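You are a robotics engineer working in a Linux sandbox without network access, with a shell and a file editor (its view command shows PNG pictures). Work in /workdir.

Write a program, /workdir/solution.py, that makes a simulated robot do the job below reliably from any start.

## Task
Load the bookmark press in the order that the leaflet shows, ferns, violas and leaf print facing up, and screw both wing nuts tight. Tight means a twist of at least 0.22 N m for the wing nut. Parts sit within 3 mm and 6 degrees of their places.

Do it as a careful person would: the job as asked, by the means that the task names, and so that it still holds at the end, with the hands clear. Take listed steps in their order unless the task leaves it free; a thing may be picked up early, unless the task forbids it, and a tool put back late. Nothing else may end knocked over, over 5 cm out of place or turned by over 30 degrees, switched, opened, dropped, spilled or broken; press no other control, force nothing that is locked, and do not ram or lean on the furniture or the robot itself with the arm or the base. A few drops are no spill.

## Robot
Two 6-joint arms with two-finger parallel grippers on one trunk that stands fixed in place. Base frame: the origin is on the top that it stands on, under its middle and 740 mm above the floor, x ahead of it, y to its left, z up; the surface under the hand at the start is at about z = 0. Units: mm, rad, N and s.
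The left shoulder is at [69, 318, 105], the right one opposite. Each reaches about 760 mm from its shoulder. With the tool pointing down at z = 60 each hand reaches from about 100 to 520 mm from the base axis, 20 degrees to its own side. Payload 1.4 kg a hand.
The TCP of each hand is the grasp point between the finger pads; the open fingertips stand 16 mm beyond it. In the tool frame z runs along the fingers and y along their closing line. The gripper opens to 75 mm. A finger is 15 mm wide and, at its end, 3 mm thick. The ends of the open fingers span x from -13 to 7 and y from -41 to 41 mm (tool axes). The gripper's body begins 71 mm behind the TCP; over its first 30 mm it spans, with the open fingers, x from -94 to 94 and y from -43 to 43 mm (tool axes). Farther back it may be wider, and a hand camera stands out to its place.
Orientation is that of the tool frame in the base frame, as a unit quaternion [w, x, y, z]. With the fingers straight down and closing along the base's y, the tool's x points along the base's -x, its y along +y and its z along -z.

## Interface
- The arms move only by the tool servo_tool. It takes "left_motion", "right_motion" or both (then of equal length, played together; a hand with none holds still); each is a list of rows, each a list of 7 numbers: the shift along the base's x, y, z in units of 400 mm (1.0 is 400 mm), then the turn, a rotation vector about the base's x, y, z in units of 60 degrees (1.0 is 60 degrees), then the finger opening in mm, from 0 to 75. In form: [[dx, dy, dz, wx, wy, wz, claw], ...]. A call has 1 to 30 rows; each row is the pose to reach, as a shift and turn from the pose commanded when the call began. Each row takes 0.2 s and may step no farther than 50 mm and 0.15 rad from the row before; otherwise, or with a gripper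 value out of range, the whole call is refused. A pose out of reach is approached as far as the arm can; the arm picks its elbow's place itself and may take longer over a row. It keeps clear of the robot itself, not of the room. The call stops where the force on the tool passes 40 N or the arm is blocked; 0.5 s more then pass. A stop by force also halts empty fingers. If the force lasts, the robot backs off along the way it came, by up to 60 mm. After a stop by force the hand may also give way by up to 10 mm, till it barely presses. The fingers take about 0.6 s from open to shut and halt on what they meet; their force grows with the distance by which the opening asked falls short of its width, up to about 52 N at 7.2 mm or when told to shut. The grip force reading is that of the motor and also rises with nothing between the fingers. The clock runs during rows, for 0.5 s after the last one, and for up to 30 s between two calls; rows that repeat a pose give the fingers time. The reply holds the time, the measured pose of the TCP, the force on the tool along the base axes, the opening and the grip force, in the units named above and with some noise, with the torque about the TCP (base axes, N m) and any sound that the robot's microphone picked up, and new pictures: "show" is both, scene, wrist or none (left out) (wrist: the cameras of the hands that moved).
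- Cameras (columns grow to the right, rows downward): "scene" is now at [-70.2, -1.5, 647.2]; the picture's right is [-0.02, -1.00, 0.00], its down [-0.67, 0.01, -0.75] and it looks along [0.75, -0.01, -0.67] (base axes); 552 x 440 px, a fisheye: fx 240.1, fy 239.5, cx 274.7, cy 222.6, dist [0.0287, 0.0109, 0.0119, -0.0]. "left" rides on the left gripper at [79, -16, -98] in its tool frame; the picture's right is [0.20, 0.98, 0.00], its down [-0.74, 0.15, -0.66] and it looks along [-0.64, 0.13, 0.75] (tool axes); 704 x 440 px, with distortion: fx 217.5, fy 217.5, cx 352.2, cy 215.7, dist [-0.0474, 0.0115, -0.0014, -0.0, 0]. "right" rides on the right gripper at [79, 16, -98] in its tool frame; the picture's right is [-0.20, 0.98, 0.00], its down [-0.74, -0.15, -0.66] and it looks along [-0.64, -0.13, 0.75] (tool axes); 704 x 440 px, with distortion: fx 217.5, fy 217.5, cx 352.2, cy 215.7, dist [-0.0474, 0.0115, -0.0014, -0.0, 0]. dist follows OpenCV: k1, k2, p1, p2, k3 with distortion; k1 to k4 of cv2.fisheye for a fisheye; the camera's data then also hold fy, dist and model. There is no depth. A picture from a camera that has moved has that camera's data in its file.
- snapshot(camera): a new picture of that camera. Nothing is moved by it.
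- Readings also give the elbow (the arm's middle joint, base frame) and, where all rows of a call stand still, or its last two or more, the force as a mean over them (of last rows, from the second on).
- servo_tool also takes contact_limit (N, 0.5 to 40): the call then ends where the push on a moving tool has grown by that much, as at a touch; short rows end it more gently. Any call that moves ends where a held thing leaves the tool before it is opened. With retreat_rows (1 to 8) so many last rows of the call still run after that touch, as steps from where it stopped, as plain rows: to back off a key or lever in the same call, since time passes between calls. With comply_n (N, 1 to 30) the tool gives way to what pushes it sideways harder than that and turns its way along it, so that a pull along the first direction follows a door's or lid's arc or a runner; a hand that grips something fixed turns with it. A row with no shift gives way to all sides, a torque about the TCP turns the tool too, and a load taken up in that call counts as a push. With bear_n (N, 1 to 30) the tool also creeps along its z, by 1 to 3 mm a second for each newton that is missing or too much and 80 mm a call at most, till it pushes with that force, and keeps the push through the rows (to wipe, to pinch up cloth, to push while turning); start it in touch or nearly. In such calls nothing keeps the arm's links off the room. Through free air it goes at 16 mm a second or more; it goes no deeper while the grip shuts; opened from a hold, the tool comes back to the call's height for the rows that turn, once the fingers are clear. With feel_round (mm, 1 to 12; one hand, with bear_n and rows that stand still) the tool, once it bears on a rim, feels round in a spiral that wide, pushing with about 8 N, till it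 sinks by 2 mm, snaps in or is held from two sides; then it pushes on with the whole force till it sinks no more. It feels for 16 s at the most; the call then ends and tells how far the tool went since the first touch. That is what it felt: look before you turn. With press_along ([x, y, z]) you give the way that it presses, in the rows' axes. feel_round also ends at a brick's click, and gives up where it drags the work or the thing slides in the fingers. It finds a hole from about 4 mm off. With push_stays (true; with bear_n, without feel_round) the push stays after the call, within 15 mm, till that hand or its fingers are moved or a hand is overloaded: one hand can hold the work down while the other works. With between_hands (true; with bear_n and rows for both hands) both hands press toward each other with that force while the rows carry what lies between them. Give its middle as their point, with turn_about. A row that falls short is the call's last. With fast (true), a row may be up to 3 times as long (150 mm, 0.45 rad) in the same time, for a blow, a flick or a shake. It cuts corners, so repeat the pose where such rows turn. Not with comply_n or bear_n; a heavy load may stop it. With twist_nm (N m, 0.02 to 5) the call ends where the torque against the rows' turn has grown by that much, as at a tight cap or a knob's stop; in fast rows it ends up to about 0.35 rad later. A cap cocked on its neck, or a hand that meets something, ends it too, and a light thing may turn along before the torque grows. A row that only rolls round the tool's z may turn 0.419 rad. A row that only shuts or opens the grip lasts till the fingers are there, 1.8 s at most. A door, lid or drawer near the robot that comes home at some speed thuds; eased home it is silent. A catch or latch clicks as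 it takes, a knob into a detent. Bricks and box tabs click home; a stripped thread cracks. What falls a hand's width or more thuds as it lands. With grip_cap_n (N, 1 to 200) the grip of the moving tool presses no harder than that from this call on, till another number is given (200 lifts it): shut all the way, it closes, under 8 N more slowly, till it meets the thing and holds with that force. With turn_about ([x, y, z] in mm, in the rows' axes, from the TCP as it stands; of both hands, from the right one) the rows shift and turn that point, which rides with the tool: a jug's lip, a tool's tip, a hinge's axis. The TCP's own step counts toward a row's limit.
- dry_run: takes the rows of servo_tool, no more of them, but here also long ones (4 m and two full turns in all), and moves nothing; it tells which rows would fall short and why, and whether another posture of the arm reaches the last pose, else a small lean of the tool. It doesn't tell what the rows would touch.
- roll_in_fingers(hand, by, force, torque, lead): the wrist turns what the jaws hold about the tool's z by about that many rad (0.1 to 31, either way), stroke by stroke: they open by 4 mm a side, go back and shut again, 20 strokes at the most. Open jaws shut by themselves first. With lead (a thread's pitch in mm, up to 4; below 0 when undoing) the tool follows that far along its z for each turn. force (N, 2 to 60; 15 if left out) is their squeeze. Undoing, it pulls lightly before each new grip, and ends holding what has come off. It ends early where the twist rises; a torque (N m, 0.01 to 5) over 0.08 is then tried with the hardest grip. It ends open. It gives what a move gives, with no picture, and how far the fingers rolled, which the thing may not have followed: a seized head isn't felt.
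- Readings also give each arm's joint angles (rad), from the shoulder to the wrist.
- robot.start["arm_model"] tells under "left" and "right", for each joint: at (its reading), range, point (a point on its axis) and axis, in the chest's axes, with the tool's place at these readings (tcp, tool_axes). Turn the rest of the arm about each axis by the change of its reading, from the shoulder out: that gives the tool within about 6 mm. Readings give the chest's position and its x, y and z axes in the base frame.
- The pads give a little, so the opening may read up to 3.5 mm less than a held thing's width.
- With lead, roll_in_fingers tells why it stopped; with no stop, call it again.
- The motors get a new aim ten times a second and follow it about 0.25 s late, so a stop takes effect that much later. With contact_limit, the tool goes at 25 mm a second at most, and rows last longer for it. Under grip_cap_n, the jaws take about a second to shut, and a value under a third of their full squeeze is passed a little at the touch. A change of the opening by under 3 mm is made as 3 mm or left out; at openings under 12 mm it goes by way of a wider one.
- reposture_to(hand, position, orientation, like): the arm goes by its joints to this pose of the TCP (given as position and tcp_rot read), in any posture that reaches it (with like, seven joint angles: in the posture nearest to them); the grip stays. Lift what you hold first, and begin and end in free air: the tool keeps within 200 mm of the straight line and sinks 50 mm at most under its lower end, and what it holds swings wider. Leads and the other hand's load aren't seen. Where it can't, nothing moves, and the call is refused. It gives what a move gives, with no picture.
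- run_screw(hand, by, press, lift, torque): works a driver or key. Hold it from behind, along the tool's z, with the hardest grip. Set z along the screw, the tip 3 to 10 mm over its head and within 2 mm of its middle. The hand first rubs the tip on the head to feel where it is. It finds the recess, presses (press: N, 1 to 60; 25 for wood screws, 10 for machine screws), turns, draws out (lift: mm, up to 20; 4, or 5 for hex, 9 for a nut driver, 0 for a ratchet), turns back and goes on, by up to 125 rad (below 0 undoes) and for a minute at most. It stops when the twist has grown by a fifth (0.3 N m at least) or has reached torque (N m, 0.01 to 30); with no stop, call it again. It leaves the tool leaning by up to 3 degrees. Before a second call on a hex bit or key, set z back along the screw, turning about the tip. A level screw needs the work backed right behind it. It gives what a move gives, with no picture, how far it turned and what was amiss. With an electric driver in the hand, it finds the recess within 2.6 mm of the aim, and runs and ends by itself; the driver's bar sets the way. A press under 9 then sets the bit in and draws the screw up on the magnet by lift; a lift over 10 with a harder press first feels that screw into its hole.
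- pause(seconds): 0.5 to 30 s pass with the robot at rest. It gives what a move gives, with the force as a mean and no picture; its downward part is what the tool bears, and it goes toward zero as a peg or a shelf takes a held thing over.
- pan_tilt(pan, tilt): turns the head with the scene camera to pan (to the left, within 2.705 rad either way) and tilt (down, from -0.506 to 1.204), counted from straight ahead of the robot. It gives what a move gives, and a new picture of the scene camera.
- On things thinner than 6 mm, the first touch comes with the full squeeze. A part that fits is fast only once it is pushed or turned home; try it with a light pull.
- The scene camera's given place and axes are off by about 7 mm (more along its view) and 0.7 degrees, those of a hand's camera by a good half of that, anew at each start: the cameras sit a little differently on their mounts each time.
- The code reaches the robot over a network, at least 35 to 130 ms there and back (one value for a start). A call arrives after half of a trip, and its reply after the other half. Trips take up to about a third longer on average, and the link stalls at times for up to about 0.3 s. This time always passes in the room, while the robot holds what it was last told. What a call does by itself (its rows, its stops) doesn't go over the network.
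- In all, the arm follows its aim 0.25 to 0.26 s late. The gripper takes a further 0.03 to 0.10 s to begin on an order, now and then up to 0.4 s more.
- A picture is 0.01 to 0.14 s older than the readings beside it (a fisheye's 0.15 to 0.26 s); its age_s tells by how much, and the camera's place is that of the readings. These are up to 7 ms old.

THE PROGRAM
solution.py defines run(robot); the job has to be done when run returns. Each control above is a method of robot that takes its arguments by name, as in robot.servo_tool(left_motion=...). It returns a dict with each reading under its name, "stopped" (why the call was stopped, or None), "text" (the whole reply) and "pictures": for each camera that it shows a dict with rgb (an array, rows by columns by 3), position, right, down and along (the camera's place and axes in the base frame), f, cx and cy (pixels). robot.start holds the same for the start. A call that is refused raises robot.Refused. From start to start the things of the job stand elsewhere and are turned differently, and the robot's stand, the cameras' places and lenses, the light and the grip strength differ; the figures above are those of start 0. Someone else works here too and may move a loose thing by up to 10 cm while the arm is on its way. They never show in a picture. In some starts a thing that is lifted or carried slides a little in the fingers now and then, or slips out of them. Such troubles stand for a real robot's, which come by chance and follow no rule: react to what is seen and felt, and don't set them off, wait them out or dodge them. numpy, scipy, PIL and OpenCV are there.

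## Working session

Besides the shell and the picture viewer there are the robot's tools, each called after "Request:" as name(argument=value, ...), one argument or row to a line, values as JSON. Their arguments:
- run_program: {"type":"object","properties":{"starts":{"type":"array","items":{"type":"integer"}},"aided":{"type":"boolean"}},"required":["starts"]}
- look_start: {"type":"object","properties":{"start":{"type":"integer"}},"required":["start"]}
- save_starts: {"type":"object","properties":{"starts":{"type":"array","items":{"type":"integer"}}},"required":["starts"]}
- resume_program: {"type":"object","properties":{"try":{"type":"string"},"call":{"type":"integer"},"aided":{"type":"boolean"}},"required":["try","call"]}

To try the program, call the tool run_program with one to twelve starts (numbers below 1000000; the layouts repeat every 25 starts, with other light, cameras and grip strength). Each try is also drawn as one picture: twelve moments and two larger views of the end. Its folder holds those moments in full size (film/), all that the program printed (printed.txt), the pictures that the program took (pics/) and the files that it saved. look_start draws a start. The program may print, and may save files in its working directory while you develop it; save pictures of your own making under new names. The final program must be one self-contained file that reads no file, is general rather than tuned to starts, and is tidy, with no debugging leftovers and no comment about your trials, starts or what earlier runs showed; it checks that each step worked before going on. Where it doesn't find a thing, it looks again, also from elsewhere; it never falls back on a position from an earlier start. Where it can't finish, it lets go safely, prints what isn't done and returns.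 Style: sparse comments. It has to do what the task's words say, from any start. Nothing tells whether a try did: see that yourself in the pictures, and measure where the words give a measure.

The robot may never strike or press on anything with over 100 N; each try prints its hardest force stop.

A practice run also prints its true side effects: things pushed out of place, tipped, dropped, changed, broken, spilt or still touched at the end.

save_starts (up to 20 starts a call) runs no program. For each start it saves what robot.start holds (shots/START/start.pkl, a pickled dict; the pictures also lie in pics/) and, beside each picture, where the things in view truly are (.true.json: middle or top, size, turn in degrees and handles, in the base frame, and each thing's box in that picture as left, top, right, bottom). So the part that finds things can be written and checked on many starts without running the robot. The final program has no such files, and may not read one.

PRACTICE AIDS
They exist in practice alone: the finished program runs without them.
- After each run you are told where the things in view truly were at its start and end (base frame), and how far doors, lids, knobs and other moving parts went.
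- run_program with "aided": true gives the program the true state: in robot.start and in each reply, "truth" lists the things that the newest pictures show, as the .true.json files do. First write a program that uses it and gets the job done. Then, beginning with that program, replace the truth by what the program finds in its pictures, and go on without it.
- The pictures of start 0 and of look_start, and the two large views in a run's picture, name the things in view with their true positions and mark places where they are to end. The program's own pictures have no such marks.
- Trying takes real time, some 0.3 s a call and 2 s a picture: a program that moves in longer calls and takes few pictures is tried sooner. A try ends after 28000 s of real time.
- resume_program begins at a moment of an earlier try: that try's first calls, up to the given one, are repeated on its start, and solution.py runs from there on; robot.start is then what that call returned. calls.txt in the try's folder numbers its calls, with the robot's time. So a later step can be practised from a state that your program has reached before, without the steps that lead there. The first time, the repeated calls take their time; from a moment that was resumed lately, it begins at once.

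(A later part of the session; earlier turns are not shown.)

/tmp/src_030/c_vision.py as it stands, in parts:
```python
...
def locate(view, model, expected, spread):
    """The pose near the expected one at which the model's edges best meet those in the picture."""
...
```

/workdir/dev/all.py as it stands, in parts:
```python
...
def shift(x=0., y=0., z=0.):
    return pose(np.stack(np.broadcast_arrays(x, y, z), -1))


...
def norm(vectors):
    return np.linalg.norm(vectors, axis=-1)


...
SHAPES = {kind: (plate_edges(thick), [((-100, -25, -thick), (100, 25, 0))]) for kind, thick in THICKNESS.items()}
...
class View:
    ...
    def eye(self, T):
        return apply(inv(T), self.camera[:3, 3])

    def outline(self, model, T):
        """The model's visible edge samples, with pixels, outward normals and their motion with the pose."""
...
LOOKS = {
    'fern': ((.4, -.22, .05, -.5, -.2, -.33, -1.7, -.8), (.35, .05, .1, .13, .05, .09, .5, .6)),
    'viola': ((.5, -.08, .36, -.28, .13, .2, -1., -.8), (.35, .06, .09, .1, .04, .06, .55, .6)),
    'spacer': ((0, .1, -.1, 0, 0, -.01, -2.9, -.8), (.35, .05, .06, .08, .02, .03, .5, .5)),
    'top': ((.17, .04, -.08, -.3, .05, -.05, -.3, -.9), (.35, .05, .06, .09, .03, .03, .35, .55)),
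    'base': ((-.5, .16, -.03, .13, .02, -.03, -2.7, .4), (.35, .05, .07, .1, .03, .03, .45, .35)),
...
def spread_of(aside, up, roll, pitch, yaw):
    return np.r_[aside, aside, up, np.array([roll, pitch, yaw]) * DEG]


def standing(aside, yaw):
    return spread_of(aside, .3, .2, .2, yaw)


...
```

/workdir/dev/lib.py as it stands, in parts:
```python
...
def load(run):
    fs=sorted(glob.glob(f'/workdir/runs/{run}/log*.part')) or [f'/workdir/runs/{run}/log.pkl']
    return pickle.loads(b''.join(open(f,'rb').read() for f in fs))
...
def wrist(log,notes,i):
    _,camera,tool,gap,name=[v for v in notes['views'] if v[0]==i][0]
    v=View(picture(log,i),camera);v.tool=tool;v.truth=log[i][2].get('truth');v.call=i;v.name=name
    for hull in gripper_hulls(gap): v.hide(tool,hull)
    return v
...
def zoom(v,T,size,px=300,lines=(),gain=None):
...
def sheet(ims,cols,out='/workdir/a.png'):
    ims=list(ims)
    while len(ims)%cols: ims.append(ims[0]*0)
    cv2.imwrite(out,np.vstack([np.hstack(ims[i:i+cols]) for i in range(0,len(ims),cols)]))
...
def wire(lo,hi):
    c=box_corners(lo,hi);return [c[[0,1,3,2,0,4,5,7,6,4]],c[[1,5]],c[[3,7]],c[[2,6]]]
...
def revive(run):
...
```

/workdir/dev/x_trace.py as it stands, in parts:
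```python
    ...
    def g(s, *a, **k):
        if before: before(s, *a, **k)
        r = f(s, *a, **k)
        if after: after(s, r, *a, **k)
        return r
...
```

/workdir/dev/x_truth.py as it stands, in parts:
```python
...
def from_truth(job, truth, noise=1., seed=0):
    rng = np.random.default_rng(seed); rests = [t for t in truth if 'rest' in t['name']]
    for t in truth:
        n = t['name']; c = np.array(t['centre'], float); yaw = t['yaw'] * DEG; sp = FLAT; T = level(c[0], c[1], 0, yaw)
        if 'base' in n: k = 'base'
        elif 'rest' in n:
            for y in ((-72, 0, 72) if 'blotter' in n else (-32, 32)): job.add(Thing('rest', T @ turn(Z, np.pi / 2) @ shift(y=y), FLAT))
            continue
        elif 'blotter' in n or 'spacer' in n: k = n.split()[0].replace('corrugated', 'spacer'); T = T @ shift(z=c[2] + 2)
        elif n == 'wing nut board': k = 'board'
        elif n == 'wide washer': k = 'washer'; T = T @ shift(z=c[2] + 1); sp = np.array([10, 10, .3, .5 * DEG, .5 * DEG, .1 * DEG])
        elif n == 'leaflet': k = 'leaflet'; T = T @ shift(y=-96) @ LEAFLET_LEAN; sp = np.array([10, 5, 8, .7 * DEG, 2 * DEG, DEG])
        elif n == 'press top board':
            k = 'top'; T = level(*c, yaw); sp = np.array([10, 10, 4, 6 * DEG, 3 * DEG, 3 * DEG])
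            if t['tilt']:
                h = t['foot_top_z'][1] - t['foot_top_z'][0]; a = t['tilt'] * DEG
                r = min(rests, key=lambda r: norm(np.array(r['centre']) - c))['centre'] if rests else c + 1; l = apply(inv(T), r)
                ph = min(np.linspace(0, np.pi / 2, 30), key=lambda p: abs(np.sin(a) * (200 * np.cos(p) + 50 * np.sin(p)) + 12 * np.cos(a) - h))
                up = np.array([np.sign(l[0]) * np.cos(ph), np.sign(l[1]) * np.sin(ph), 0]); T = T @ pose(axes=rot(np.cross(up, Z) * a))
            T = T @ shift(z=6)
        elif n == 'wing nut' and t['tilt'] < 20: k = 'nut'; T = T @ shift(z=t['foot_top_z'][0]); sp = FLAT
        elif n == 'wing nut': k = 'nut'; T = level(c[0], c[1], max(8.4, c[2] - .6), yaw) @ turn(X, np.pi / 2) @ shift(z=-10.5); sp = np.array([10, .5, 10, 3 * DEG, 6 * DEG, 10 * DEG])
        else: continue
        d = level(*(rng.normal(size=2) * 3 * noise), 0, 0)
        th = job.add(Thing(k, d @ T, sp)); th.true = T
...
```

```bash
cd /workdir && head -24 runs/038_start7/trace.txt | cut -c1-200; echo;  sed -n 1,32p runs/038_start10/trace.txt | cut -c1-200; awk -F'[# ]' '$2>160 && $2<200' runs/038_start10/trace.txt | cut -c1-200
```

```text
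#16 explored 4  sp3 bo1 to7 vi1 ba3 fe2 sp10
#33 tour left True [-0.2 0.2 -0.0 0.7 0.1 -1.3] [-5.3 2.0 0.3]
#33   see spacer True 0.65/1.00/1.4  
#33   see board True 0.43/0.85/1.3  
#33   see top True 0.67/1.00/1.1  
#33   see viola True 0.79/0.97/1.4  
#33   see base True 0.60/1.00/1.9  
#33   see fern True 0.81/1.00/0.8  
#33   see spacer True 0.56/1.00/0.4  
#33 search nut
#39 found nut [471.3 168.8 8.5]
#39 search nut
#45 found nut [221.6 228.2 8.7]
#45 stock 14  sp8 bo94 to8 vi7 ba8 fe7 sp7 nu6 nu9 wa99 wa91
#45 nut [0.1 57.3 -0.0] [475.3 168.5 8.8] 6
#45 nut [0.2 57.3 -0.6] [217.8 228.6 8.7] 3
#45 pick base 49.60 left 2.98 [273.3 272.7 22.2] 0.10 -> [282.6 278.8 0.3] 0.00
#47   see base True 0.59/0.96/1.3  
#52   creep 0.15 -0.72
#55   held 0.65 [0.2 0.1 -0.8 -0.1 0.1 -0.1] 49.60 [1.0 -0.2 -3.0]
#55 picked True 49.60
#57   held 0.63 [-0.1 -0.0 0.0 -0.1 0.1 -0.0] 49.60 [0.0 -0.6 -2.2]
#61   creep 1.29 0.69
#65   see base True 0.55/0.97/1.4  

#25 explored 6  fe11 vi10 sp13 sp5 ba10 bo13
#44 tour right True [-1.3 0.4 0.6 1.8 -3.7 -3.0] [16.8 -3.3 -1.9]
#44   see fern True 0.87/1.00/1.3  
#44   see viola True 0.77/0.96/1.1  
#44   see spacer True 0.79/0.79/1.2  
#44   see spacer True 0.72/1.00/1.6  
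#44   see base True 0.64/1.00/2.2  
#44   see board True 0.54/1.00/9.0  
#44 search top
#50 found top [323.5 -544.4 15.7]
#50 search nut
#56 found nut [420.7 -248.5 15.7]
#56 search nut
#62 found nut [204.7 -371.8 8.4]
#62 stock 17  fe7 vi7 sp7 sp6 ba7 bo7 to7 nu8 nu8 wa7 wa7
#62 nut [38.4 42.0 -7.0] [424.9 -249.1 16.4] 5
#62 nut [0.5 57.3 1.1] [208.5 -372.0 8.4] 3
#62 pick fern 49.60 right 3.72 [358.7 -23.5 18.9] 0.34 -> [301.5 -265.3 62.0] 0.08
#64   see fern True 0.87/1.00/1.5  
#69   creep 1.30 -0.97
#72   held 0.66 [0.1 0.6 0.0 0.9 0.1 0.3] 49.70 [-0.1 -0.9 -0.2]
#72 picked True 49.70
#74   held 0.78 [-0.2 -0.1 0.0 0.3 -0.1 -0.1] 49.70 [2.5 0.9 0.0]
#74   see base True 0.74/0.60/1.7  
#78   creep 0.47 3.78
#80   held 0.62 [-0.0 -0.0 0.0 0.3 0.2 0.1] 49.70 [0.0 -0.4 0.2]
#80 threaded [1.0 -0.8 54.5 0.2 -0.9 -179.8]
#85   see fern True 0.68/1.00/0.8  
#85 dropped [-0.2 -0.0 22.7 -0.1 -0.5 -179.9]
#85 pick spacer 49.60 right 3.70 [199.8 -471.8 17.9] 0.54 -> [301.5 -265.3 62.1] 0.09
#87   see spacer True 0.75/1.00/1.1  
#92   creep 0.36 0.18
#161   see spacer False 0.00/1.00/-1.0  
#163   see spacer True 0.69/0.76/0.8  
#163 dropped [-0.1 1.0 33.3 0.4 -0.5 180.0]
#163 pick top 49.60 right 7.93 [323.8 -545.0 16.7] 21.14 -> [303.4 -265.0 70.9] 5.27
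#165   see top True 0.76/0.88/1.8  
#170   creep 0.75 -0.31
#172 TROUBLE the right arm was stopped: stopped in row 6 (right hand): the held thing left the tool; the commanded pose is now the measured one run/_logged_run/glide/pick_up/fetch
#173 search top
#179 found top [325.8 -548.4 14.8]
#179 pick top 49.60 right 5.79 [325.8 -548.4 14.8] 20.28 -> [302.2 -265.2 70.6] 0.87
#181   see top True 0.72/0.87/1.8  
#186   creep 0.73 -0.20
#189   held 0.68 [0.6 -0.1 -0.3 -1.4 0.1 0.1] 49.50 [2.7 -2.2 0.3]
#189 picked True 49.50
#192   held 0.74 [-0.3 -0.1 0.1 0.3 -0.1 0.0] 49.50 [-1.5 -1.0 -2.0]
#192   see base True 0.58/0.60/1.5  
#196   creep 0.22 3.85
#198   held 0.72 [0.0 0.1 -0.2 0.2 0.1 -0.0] 49.50 [0.6 0.0 0.0]
#198 threaded [-0.0 -0.3 63.8 0.6 0.1 -179.8]
```

```bash
cd /workdir/dev && cat > v3.py <<'E'
from lib import *
log,notes=load('038_start7');ims=[]
T=[t for t in notes['stock'] if t[0]=='board'][0][1];print(T)
G=T@shift(97*np.sign(T[1,0]));print(G[:3,3])
for c in [v[0] for v in notes['views'] if v[0]<=39]:
    v=wrist(log,notes,c)
    f=locate(v,board_edges,T,standing(3,1));g=locate(v,board_edges,G,standing(5,2))
    print(c,f.score,f.share,g.score,g.share,[t['centre'] for t in v.truth if t['name']=='wing nut board'])
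    im=zoom(v,T,420,400,wire((-95,-25,0),(95,25,8)));cv2.putText(im,f'{c}',(4,16),0,.55,(0,0,255),2);ims.append(im)
sheet(ims[:8],4)
print([(i,t['centre']) for i,x in enumerate(log[:40]) for t in x[2].get('truth') or [] if t['name']=='wing nut board'])
E
python3 v3.py; sed -n '/^def locate/,$p' ../src/c_vision.py
```

```text
[[  0.65  -0.76   0.   466.99]
 [  0.76   0.65  -0.   103.63]
 [  0.     0.     1.    -0.19]
 [  0.     0.     0.     1.  ]]
[530.44 177.    -0.07]
19 0.37938057413077764 0.9349442379182156 0.30507012830616664 0.8717472118959106 [[398.0, 168.0, 10.0]]
21 0.20837631097865816 0.38727272727272727 0.20652928363853973 0.6505576208178439 [[398.0, 168.0, 10.0]]
23 0.4121651415834691 0.8581818181818182 0.42096450504964894 0.46 [[398.0, 168.0, 10.0]]
25 0.3084563530690735 0.5363636363636364 0.07211019753038145 0.17090909090909093 [[398.0, 168.0, 10.0]]
27 0.0 0.0 0.18178659854115936 0.2727272727272728 [[398.0, 168.0, 10.0]]
29 0.0 0.0 0.0 0.0 [[398.0, 168.0, 10.0]]
31 0.4682269962789433 0.8127272727272726 0.38135533160145835 0.4727272727272727 [[398.0, 168.0, 10.0]]
33 0.08927833197080116 0.25090909090909097 0.16120033639917414 0.04363636363636363 [[398.0, 168.0, 10.0]]
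35 0.07205912586779602 0.33 0.2740417311062872 0.7 [[398.0, 168.0, 10.0]]
37 0.35423248299977816 1.0 0.4316830942248356 0.7973977695167287 [[398.0, 168.0, 10.0]]
39 0.40130222804495114 0.5092936802973977 0.44901458377314424 0.7618181818181816 [[398.0, 168.0, 10.0]]
[(0, [398.0, 168.0, 10.0]), (1, [398.0, 168.0, 10.0]), (2, [398.0, 168.0, 10.0]), (3, [398.0, 168.0, 10.0]), (4, [398.0, 168.0, 10.0]), (5, [398.0, 168.0, 10.0]), (6, [398.0, 168.0, 10.0]), (7, [398.0, 168.0, 10.0]), (8, [398.0, 168.0, 10.0]), (9, [398.0, 168.0, 10.0]), (10, [398.0, 168.0, 10.0]), (11, [398.0, 168.0, 10.0]), (12, [398.0, 168.0, 10.0]), (13, [398.0, 168.0, 10.0]), (14, [398.0, 168.0, 10.0]), (15, [398.0, 168.0, 10.0]), (16, [398.0, 168.0, 10.0]), (17, [398.0, 168.0, 10.0]), (18, [398.0, 168.0, 10.0]), (19, [398.0, 168.0, 10.0]), (20, [398.0, 168.0, 10.0]), (21, [398.0, 168.0, 10.0]), (22, [398.0, 168.0, 10.0]), (23, [398.0, 168.0, 10.0]), (24, [398.0, 168.0, 10.0]), (25, [398.0, 168.0, 10.0]), (26, [398.0, 168.0, 10.0]), (27, [398.0, 168.0, 10.0]), (28, [398.0, 168.0, 10.0]), (29, [398.0, 168.0, 10.0]), (30, [398.0, 168.0, 10.0]), (31, [398.0, 168.0, 10.0]), (32, [398.0, 168.0, 10.0]), (33, [398.0, 168.0, 10.0]), (34, [398.0, 168.0, 10.0]), (35, [398.0, 168.0, 10.0]), (36, [398.0, 168.0, 10.0]), (37, [398.0, 168.0, 10.0]), (38, [398.0, 168.0, 10.0]), (39, [398.0, 168.0, 10.0])]
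def locate(view, model, expected, spread):
    """The pose near the expected one at which the model's edges best meet those in the picture."""
    stiffness = np.linalg.inv(covariance(spread))

    def merit(fit):
        astray = log6(inv(expected) @ fit.pose)
        return fit.score * min(1., fit.share / .3) - .003 * astray @ stiffness @ astray

    fits = [refine(view, model, T, expected, spread, (4, 3, 2)) for T in rough_poses(view, model, expected, spread)]
    return refine(view, model, max(fits, key=merit).pose, expected, spread, (2, 1.5, 1.5))
```

View /workdir/a.png

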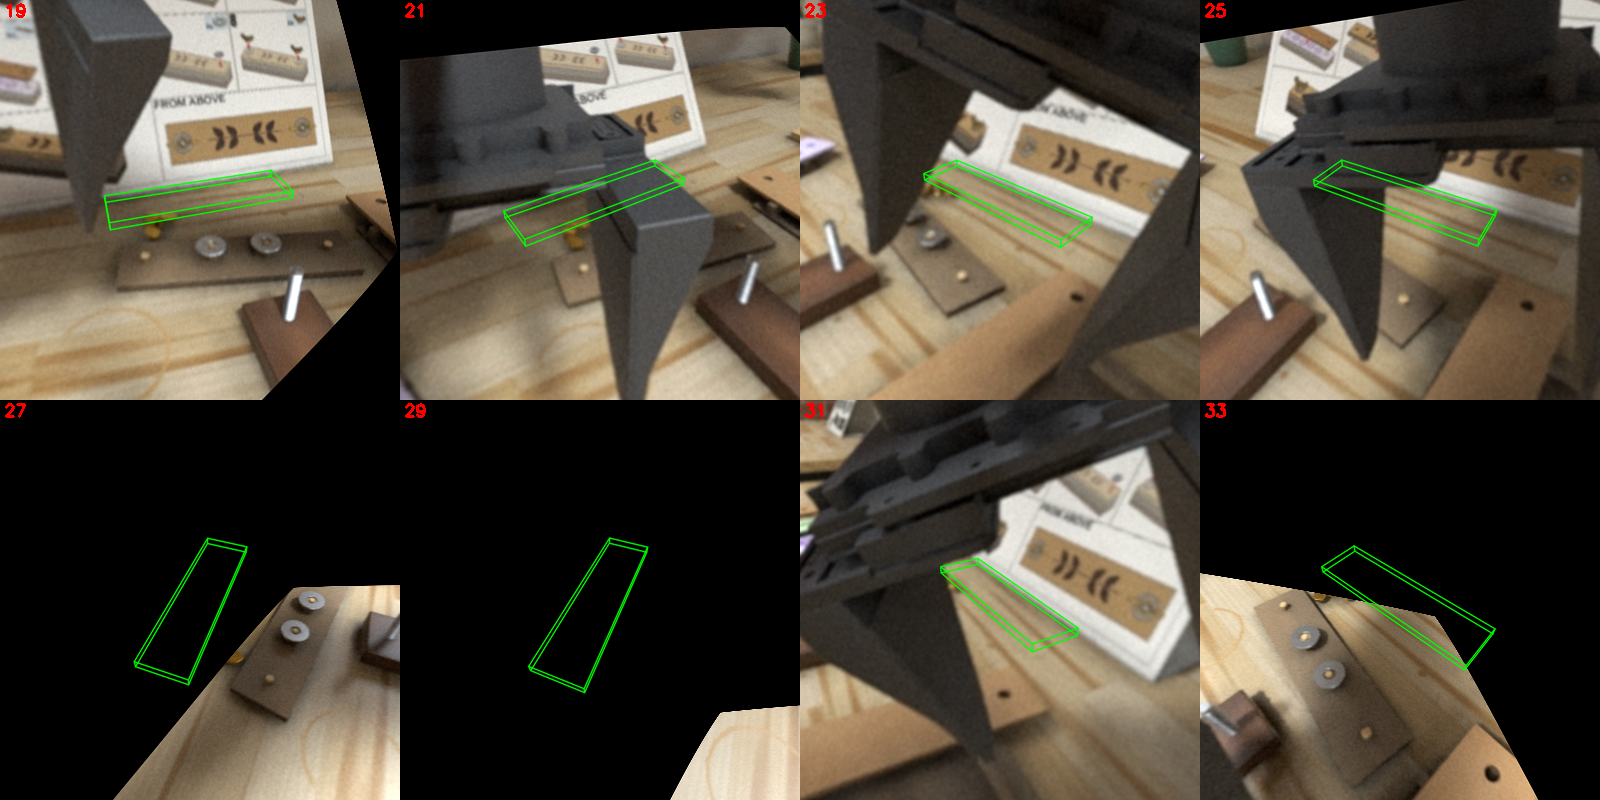

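```bash
cd /workdir && ls runs | tr '\n' ' '; grep -h -A3 "see nut" runs/03[0-9]*/trace.txt | grep "see nut\|missed" | awk '{printf "%s %s %s | ", $4,$5,$6}'; cd dev; cat > v4.py <<'E'
from lib import *
import os
for run in sorted(os.listdir('/workdir/runs')):
    if run[:3] not in ('030','038'): continue
    log,notes=load(run)
    if 'stock' not in notes: continue
    n=[int(l.split()[0][1:]) for l in notes['lines'] if ' stock' in l][0]
    vs=[wrist(log,notes,v[0]) for v in notes['views'] if v[0]<=n][:8];s=run
    for k,T,sp in notes['stock']:
        if k in LOOKS:
            fs=[locate(v,SHAPES[k][0],T,spread_of(3,2,1,1,1)) for v in vs if v.outline(SHAPES[k][0],T)[4]>.6 and norm(v.eye(T))<450]
            s+=f' {k[:2]} '+','.join(f'{x*100:.0f}' for x in sorted([f.score for f in fs])[::-1][:3])
    print(s)
E
python3 v4.py
```

```text
002_start1 004_start1 005_start26 006_start26 006_start51 006_start76 007_start0 007_start2 007_start4 007_start5 007_start8 007_start9 008_start2 009_start2 010_start2 010_start3 011_start2 012_start2 013_start2 014_start2 015_start2 016_start2 017_start2 018_start2 019_start2 020_start2 021_start2 022_start0 022_start1 022_start10 022_start12 023_start1 023_start2 024_start2 025_start2 026_start2 027_start2 028_start2 029_start2 030_start0 030_start1 030_start10 030_start3 030_start4 030_start7 031_start0 032_start13 032_start7 033_start13 033_start7 034_start10 034_start17 034_start22 035_start10 035_start14 035_start15 036_start10 036_start14 036_start15 037_start10 037_start14 037_start15 038_start10 038_start3 038_start4 038_start7 True 0.65/1.00/1.0 0.75 | fingers missed the | False 0.29/1.00/-1.0 0.29 | True 0.40/1.00/1.3 0.54 | False 0.19/1.00/-1.0 0.29 | False 0.31/1.00/-1.0 0.23 | True 0.56/1.00/1.8 0.75 | False 0.58/1.00/1.5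 0.30 | True 0.67/1.00/1.7 0.62 | True 0.69/1.00/1.8 0.71 | True 0.71/1.00/2.3 0.59 | False 0.37/1.00/3.6 0.37 | False 0.23/1.00/-1.0 0.08 | True 0.62/1.00/1.8 0.73 | True 0.60/1.00/0.9 0.74 | True 0.53/1.00/1.8 0.72 | True 0.61/1.00/1.1 0.74 | True 0.69/1.00/0.6 0.56 | True 0.70/1.00/0.3 0.73 | True 0.67/1.00/1.2 0.76 | True 0.58/1.00/1.2 0.74 | True 0.54/1.00/0.9 0.65 | fingers missed the | True 0.59/1.00/2.9 0.66 | True 0.48/1.00/1.5 0.65 | True 0.56/1.00/1.6 0.53 | True 0.55/1.00/6.6 0.56 | True 0.58/1.00/0.9 0.69 | True 0.62/1.00/1.5 0.65 | False 0.09/1.00/-1.0 0.00 | False 0.17/1.00/-1.0 0.00 | True 0.54/1.00/1.6 0.59 | True 0.67/1.00/1.4 0.71 | True 0.66/1.00/0.3 0.74 | True 0.59/0.93/0.4 0.62 | True 0.59/1.00/1.1 0.65 | True 0.73/1.00/0.7 0.68 | False 0.20/0.86/-1.0 0.00 | False 0.32/1.00/-1.0 0.00 | False 0.34/1.00/-1.0 0.32 | False 0.19/1.00/-1.0 0.21 | True 0.50/1.00/7.3 0.47 | True 0.53/1.00/3.0 0.48 | True 0.51/1.00/3.5 0.55 | True 0.56/1.00/0.8 0.62 | True 0.56/1.00/0.6 0.69 | True 0.61/1.00/1.2 0.74 | True 0.48/1.00/1.1 0.72 | True 0.48/0.93/0.9 0.55 | True 0.58/0.83/6.2 0.59 | True 0.54/0.81/3.2 0.64 | True 0.59/1.00/0.9 0.64 | False 0.34/1.00/-1.0 0.09 | False 0.17/1.00/-1.0 0.00 | True 0.60/1.00/0.7 0.71 | True 0.69/0.65/0.8 0.46 | True 0.50/1.00/1.1 0.66 | True 0.57/0.97/1.6 0.73 | True 0.56/1.00/1.8 0.63 | False 0.22/1.00/-1.0 0.05 | False 0.25/1.00/-1.0 0.00 | True 0.49/1.00/1.0 0.63 | True 0.48/0.96/1.2 0.74 | True 0.55/1.00/2.0 0.67 | True 0.60/0.88/1.4 0.59 | True 0.53/1.00/1.0 0.63 | True 0.62/0.90/1.4 0.63 | True 0.58/1.00/1.2 0.71 | False 0.36/1.00/-1.0 0.21 | True 0.63/1.00/0.8 0.64 | True 0.43/1.00/1.5 0.69 | True 0.47/1.00/2.1 0.70 | True 0.62/0.92/0.9 0.63 | True 0.62/1.00/0.8 0.60 | True 0.43/1.00/1.5 0.69 | True 0.35/1.00/-1.0 0.60 | fingers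 missed the | False 0.34/1.00/-1.0 0.44 | True 0.28/1.00/-1.0 0.49 | fingers missed the | False 0.25/1.00/-1.0 0.33 | False 0.29/1.00/-1.0 0.33 | True 0.48/0.91/2.2 0.58 | True 0.66/0.91/1.7 0.63 | True 0.69/1.00/1.2 0.67 | False 0.19/1.00/-1.0 0.08 | False 0.48/1.00/2.8 0.28 | True 0.57/0.93/2.4 0.46 | True 0.61/0.90/1.6 0.61 | True 0.62/1.00/1.1 0.73 | True 0.50/1.00/1.3 0.67 | True 0.28/1.00/-1.0 0.50 | fingers missed the | True 0.48/1.00/2.0 0.64 | False 0.25/1.00/-1.0 0.06 | False 0.14/1.00/-1.0 0.00 | False 0.15/1.00/-1.0 0.00 | False 0.04/1.00/-1.0 0.00 | True 0.53/0.96/0.9 0.61 | True 0.49/0.91/2.1 0.58 | True 0.53/1.00/1.6 0.59 | True 0.55/0.84/1.2 0.61 | True 0.49/1.00/2.0 0.71 | False 0.30/1.00/-1.0 0.04 | False 0.26/1.00/-1.0 0.01 | True 0.53/0.78/0.9 0.49 | False 0.26/0.94/-1.0 0.13 | True 0.45/1.00/1.5 0.54 | True 0.37/0.95/2.4 0.52 | True 0.46/0.99/1.0 0.75 | True 0.48/1.00/1.2 0.73 | True 0.43/1.00/3.3 0.65 | True 0.31/1.00/-1.0 0.58 | fingers missed the | False 0.25/1.00/-1.0 0.40 | False 0.28/1.00/-1.0 0.10 | True 0.42/1.00/2.8 0.53 | fingers missed the | True 0.48/1.00/0.9 0.57 | False 0.51/1.00/2.1 0.31 | True 0.48/1.00/1.5 0.58 | True 0.52/0.85/1.5 0.54 | True 0.44/1.00/1.9 0.70 | False none 0.00 | True 0.65/1.00/1.3 0.56 | True 0.61/1.00/0.8 0.73 | True 0.67/1.00/1.6 0.68 | False 0.53/0.79/1.3 0.25 | True 0.68/1.00/1.9 0.74 | True 0.69/1.00/0.6 0.73 | True 0.62/1.00/0.7 0.70 | True 0.62/1.00/1.0 0.62 | True 0.59/1.00/0.4 0.73 | True 0.61/1.00/1.6 0.65 | True 0.61/1.00/0.3 0.72 | True 0.66/1.00/0.6 0.72 | True 0.59/0.93/1.3 0.66 | True 0.53/1.00/0.8 0.66 | True 0.56/1.00/0.5 0.68 | True 0.58/1.00/1.4 0.70 | True 0.56/1.00/0.7 0.66 | True 0.58/1.00/1.7 0.73 | True 0.42/1.00/0.6 0.72 | True 0.65/1.00/0.9 0.72 | True 0.44/1.00/1.1 0.66 | True 0.60/1.00/0.6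 0.67 | True 0.55/1.00/1.0 0.63 | True 0.59/1.00/1.5 0.73 | True 0.43/0.92/0.6 0.68 | True 0.61/1.00/0.5 0.71 | True 0.50/1.00/2.1 0.64 | True 0.62/1.00/0.9 0.70 | True 0.59/1.00/0.9 0.69 | True 0.58/1.00/0.8 0.66 | True 0.27/1.00/-1.0 0.49 | fingers missed the | True 0.58/1.00/1.5 0.57 | True 0.61/1.00/1.3 0.70 | True 0.37/1.00/1.9 0.56 | True 0.70/0.97/1.0 0.67 | True 0.47/1.00/0.9 0.63 | True 0.62/1.00/0.9 0.66 | True 0.49/1.00/1.0 0.60 | Traceback (most recent call last):
  File "/workdir/dev/v4.py", line 8, in <module>
    vs=[wrist(log,notes,v[0]) for v in notes['views'] if v[0]<=n][:8];s=run
                                       ~~~~~^^^^^^^^^
KeyError: 'views'
```

```bash
cd /workdir/dev; sed -i "s/('030','038')/('033','034','038')/; s/if 'stock' not in notes/if 'stock' not in notes or 'views' not in notes/" v4.py; python3 v4.py; cd ..; rm -rf runs/00[2-9]* runs/01* runs/02* ; du -sh runs
```

```text
034_start17 to 76 vi 96,93,93 bo 82,54,47 fe 95,94,93 ba 75,72,72 sp 86,84,79 sp 80,72,71
034_start22 vi 93,93,93 fe 93,91,90 bo 84,74,68 ba 80,73,67 to 81 sp 79,77,77 sp 89,76,73
038_start10 fe 92,88,88 vi 87,86,81 sp 79,78,67 sp 72 ba 69,65,64 bo 76,68,68 to 44
038_start3 sp 84,83,77 bo 70,68,66 to 86,76,74 vi 93,92,91 ba 71,67 sp 74,73,71 fe 96,90,90
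038_start4 vi 94,79,73 fe 90,82,81 bo 87,73,72 sp 88,81,77 ba 72,71,70 sp 74,74 to 45,34,27
038_start7 sp 81,66,66 bo 48,44,39 to 86,67,66 vi 86,83,80 ba 74,69,63 fe 84,83,81 sp 64,64,58
1.7G	runs
```

```bash
cd /workdir/dev; python3 - <<'E'
from lib import *
J,log,notes=revive('038_start7')
r=log[635][2];print(r['text'][:900]);print(np.array(log[635][1]['left_motion'])[:,:6].round(2)); print(log[634][2].get('left_joint angles'),log[632][2].get('left_joint angles'))
E
grep -h "TROUBLE" ../runs/03[3-8]*/trace.txt | cut -d' ' -f2- | cut -c1-110 | sort | uniq -c | sort -rn | head -20; sed -n '/^def forward/,$p' ../src/a_geometry.py
```

```text
time: 939.6
left_position: [281.4, -95.9, 88.5]
left_tcp_rot: [0.135, -0.13, 0.981, -0.056]
left_ft_force: [-0.4, 1.9, 0.0]
left_wrist_torque: [-0.03, -0.01, -0.04]
left_finger_gap: 41.7
left_grasp_force: 0.1
left_joint angles: [1.045, 0.567, 0.0, 1.23, 1.133, 1.777, 1.286]
left_elbow: [141.1, 160.1, 328.0]
left hand out of reach, approached as far as the arm can: row 2 (row 2: the arm would meet the other arm; short by 8.0 mm and 0.052 rad)
right_position: [292.4, -236.2, 199.6]
right_tcp_rot: [0.17, -0.126, 0.977, 0.024]
right_ft_force: [1.0, 0.3, 0.4]
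right_wrist_torque: [0.01, 0.03, 0.0]
right_finger_gap: 75.0
right_grasp_force: 0.0
right_joint angles: [0.265, -0.225, 0.0, 1.721, 1.299, 1.569, 0.009]
right_elbow: [22.1, -310.1, 362.0]
left joints allow a turn about the tool's z of: [0.0, -0.698]
chest position: [0.0, -0.0, 105.0]
chest axes: [[1.0, 0.0, 0.0], [0.0, 1.0, 0.0], [0.0, 0
[[ 0.   -0.04 -0.   -0.06  0.05  0.06]
 [ 0.   -0.07 -0.   -0.13  0.11  0.11]
 [ 0.01 -0.11 -0.   -0.19  0.16  0.17]
 [ 0.01 -0.14  0.   -0.25  0.22  0.23]
 [ 0.02 -0.17  0.01 -0.29  0.27  0.27]
 [ 0.02 -0.18  0.01 -0.31  0.3   0.29]
 [ 0.02 -0.18  0.01 -0.31  0.3   0.29]]
[1.066, 0.527, 0.0, 1.283, 1.138, 1.874, 1.204] [1.066, 0.527, 0.0, 1.283, 1.138, 1.874, 1.204]
     17 TROUBLE no arm can look there view_of/spot_long/spot/search/gather
      5 TROUBLE the nut cannot be taken fetch/thread_on/start_nut/screw/attempt
      5 TROUBLE the fingers missed the nut pick_up/run/run/<module>/_run_code
      5 TROUBLE the arms are in each other's way travel/view_of/views_of/spot_nut/spot
      5 TROUBLE the arms are in each other's way travel/pick_up/fetch/thread_on/start_nut
      3 TROUBLE the left arm was stopped: out of reach run/_logged_run/drive/travel/view_of
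      2 TROUBLE there is no place for the nut lay_aside/run/run/<module>/_run_code
      1 TROUBLE the right arm was stopped: stopped in row 6 (right hand): the held thing left the tool; the commanded 
      1 TROUBLE the left arm was stopped: stopped in row 5 (left hand): the held thing left the tool; the commanded po
      1 TROUBLE the fingers missed the nut pick_up/fetch/thread_on/start_nut/screw
      1 TROUBLE a top cannot be found search/gather/take_stock/run/run
def forward(q, foot):
    """Tool poses and the points shoulder, elbow, forearm's end and wrist for joint angles q."""
    out = np.stack([np.cos(q[..., 0]), np.sin(q[..., 0]), 0 * q[..., 0]], -1)
    pitches = np.cumsum(q[..., 1:4], -1)
    points = [foot + SHOULDER_OUT * out]
    for length, pitch in zip((UPPER_ARM, FOREARM, WRIST_LINK), np.moveaxis(pitches - [0, FOREARM_BEND, 0], -1, 0)):
        points.append(points[-1] + length * (np.sin(pitch)[..., None] * out + np.cos(pitch)[..., None] * Z))
    axes = (rot(q[..., :1] * Z) @ rot(pitches[..., 2:] * Y) @ rot((q[..., 4:5] - np.pi / 2) * X)
            @ rot(q[..., 5:] * Z))
    return pose(points[-1] + axes @ WRIST_TO_TCP, axes), np.stack(points, -2)


def inverse(T, foot):
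    axes = T[..., :3, :3]
    wrist = T[..., :3, 3] - axes @ WRIST_TO_TCP - foot
    heading = np.arctan2(wrist[..., 1], wrist[..., 0])
    local = rot(-heading[..., None] * Z) @ axes
    pitch = np.arctan2(local[..., 0, 2], local[..., 2, 2]) % (2 * np.pi)
    swing = np.arccos(np.clip(local[..., 1, 2], -1, 1))
    roll = np.arctan2(local[..., 1, 0], local[..., 1, 1])
    out = norm(wrist[..., :2]) - SHOULDER_OUT - WRIST_LINK * np.sin(pitch)
    up = wrist[..., 2] - WRIST_LINK * np.cos(pitch)
    bend = np.arccos(np.clip((out ** 2 + up ** 2 - UPPER_ARM ** 2 - FOREARM ** 2) / (2 * UPPER_ARM * FOREARM), -1, 1))
    lift = np.arctan2(out, up) - np.arctan2(FOREARM * np.sin(bend), UPPER_ARM + FOREARM * np.cos(bend))
    elbow = bend + FOREARM_BEND
    return np.stack([heading, lift, elbow, pitch - lift - elbow, swing, roll], -1)


def joint_room(q):
    return np.minimum(q - LOWEST, HIGHEST - q).min(-1)


# Errors of an arm: joint zeros, place and tilt of its foot, seat of the gripper, sag at three joints, camera seat.
ERROR_SPREAD = np.r_[np.array([1, .7, .7, 2.5, 2, 3]) * DEG, 9, 4, 2.5, .5 * DEG, .7 * DEG, .7, .7, 1, [.25 * DEG] * 3,
                     [.25 * DEG] * 3, .2, .2, .2, [.25 * DEG] * 3]
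SAG, PLAY = np.array([.3, .75, .55]) * DEG, .1 * DEG


def joint_errors(q, slack, errors):
    extra, sag = np.zeros(q.shape) + errors[:6], SAG + errors[17:20]
    extra[..., 0] += slack * PLAY
    extra[..., 1] += sag[0] * np.sin(q[..., 1])
    extra[..., 3] += sag[1] * np.sin(q[..., 1:4].sum(-1))
    extra[..., 4] += sag[2] * np.cos(q[..., 4])
    return extra


def foot_error(foot, errors):
    return pose(foot + errors[6:9], rot(np.r_[errors[9:11], 0])) @ pose(-foot)


def true_tool(q, slack, foot, errors):
    return foot_error(foot, errors) @ forward(q + joint_errors(q, slack, errors), foot)[0] @ exp6(errors[11:17])


def joints_for(T, foot, errors):
    q = inverse(inv(foot_error(foot, errors)) @ T @ inv(exp6(errors[11:17])), foot)
    return q - joint_errors(q - joint_errors(q, 0, errors), 0, errors)
```

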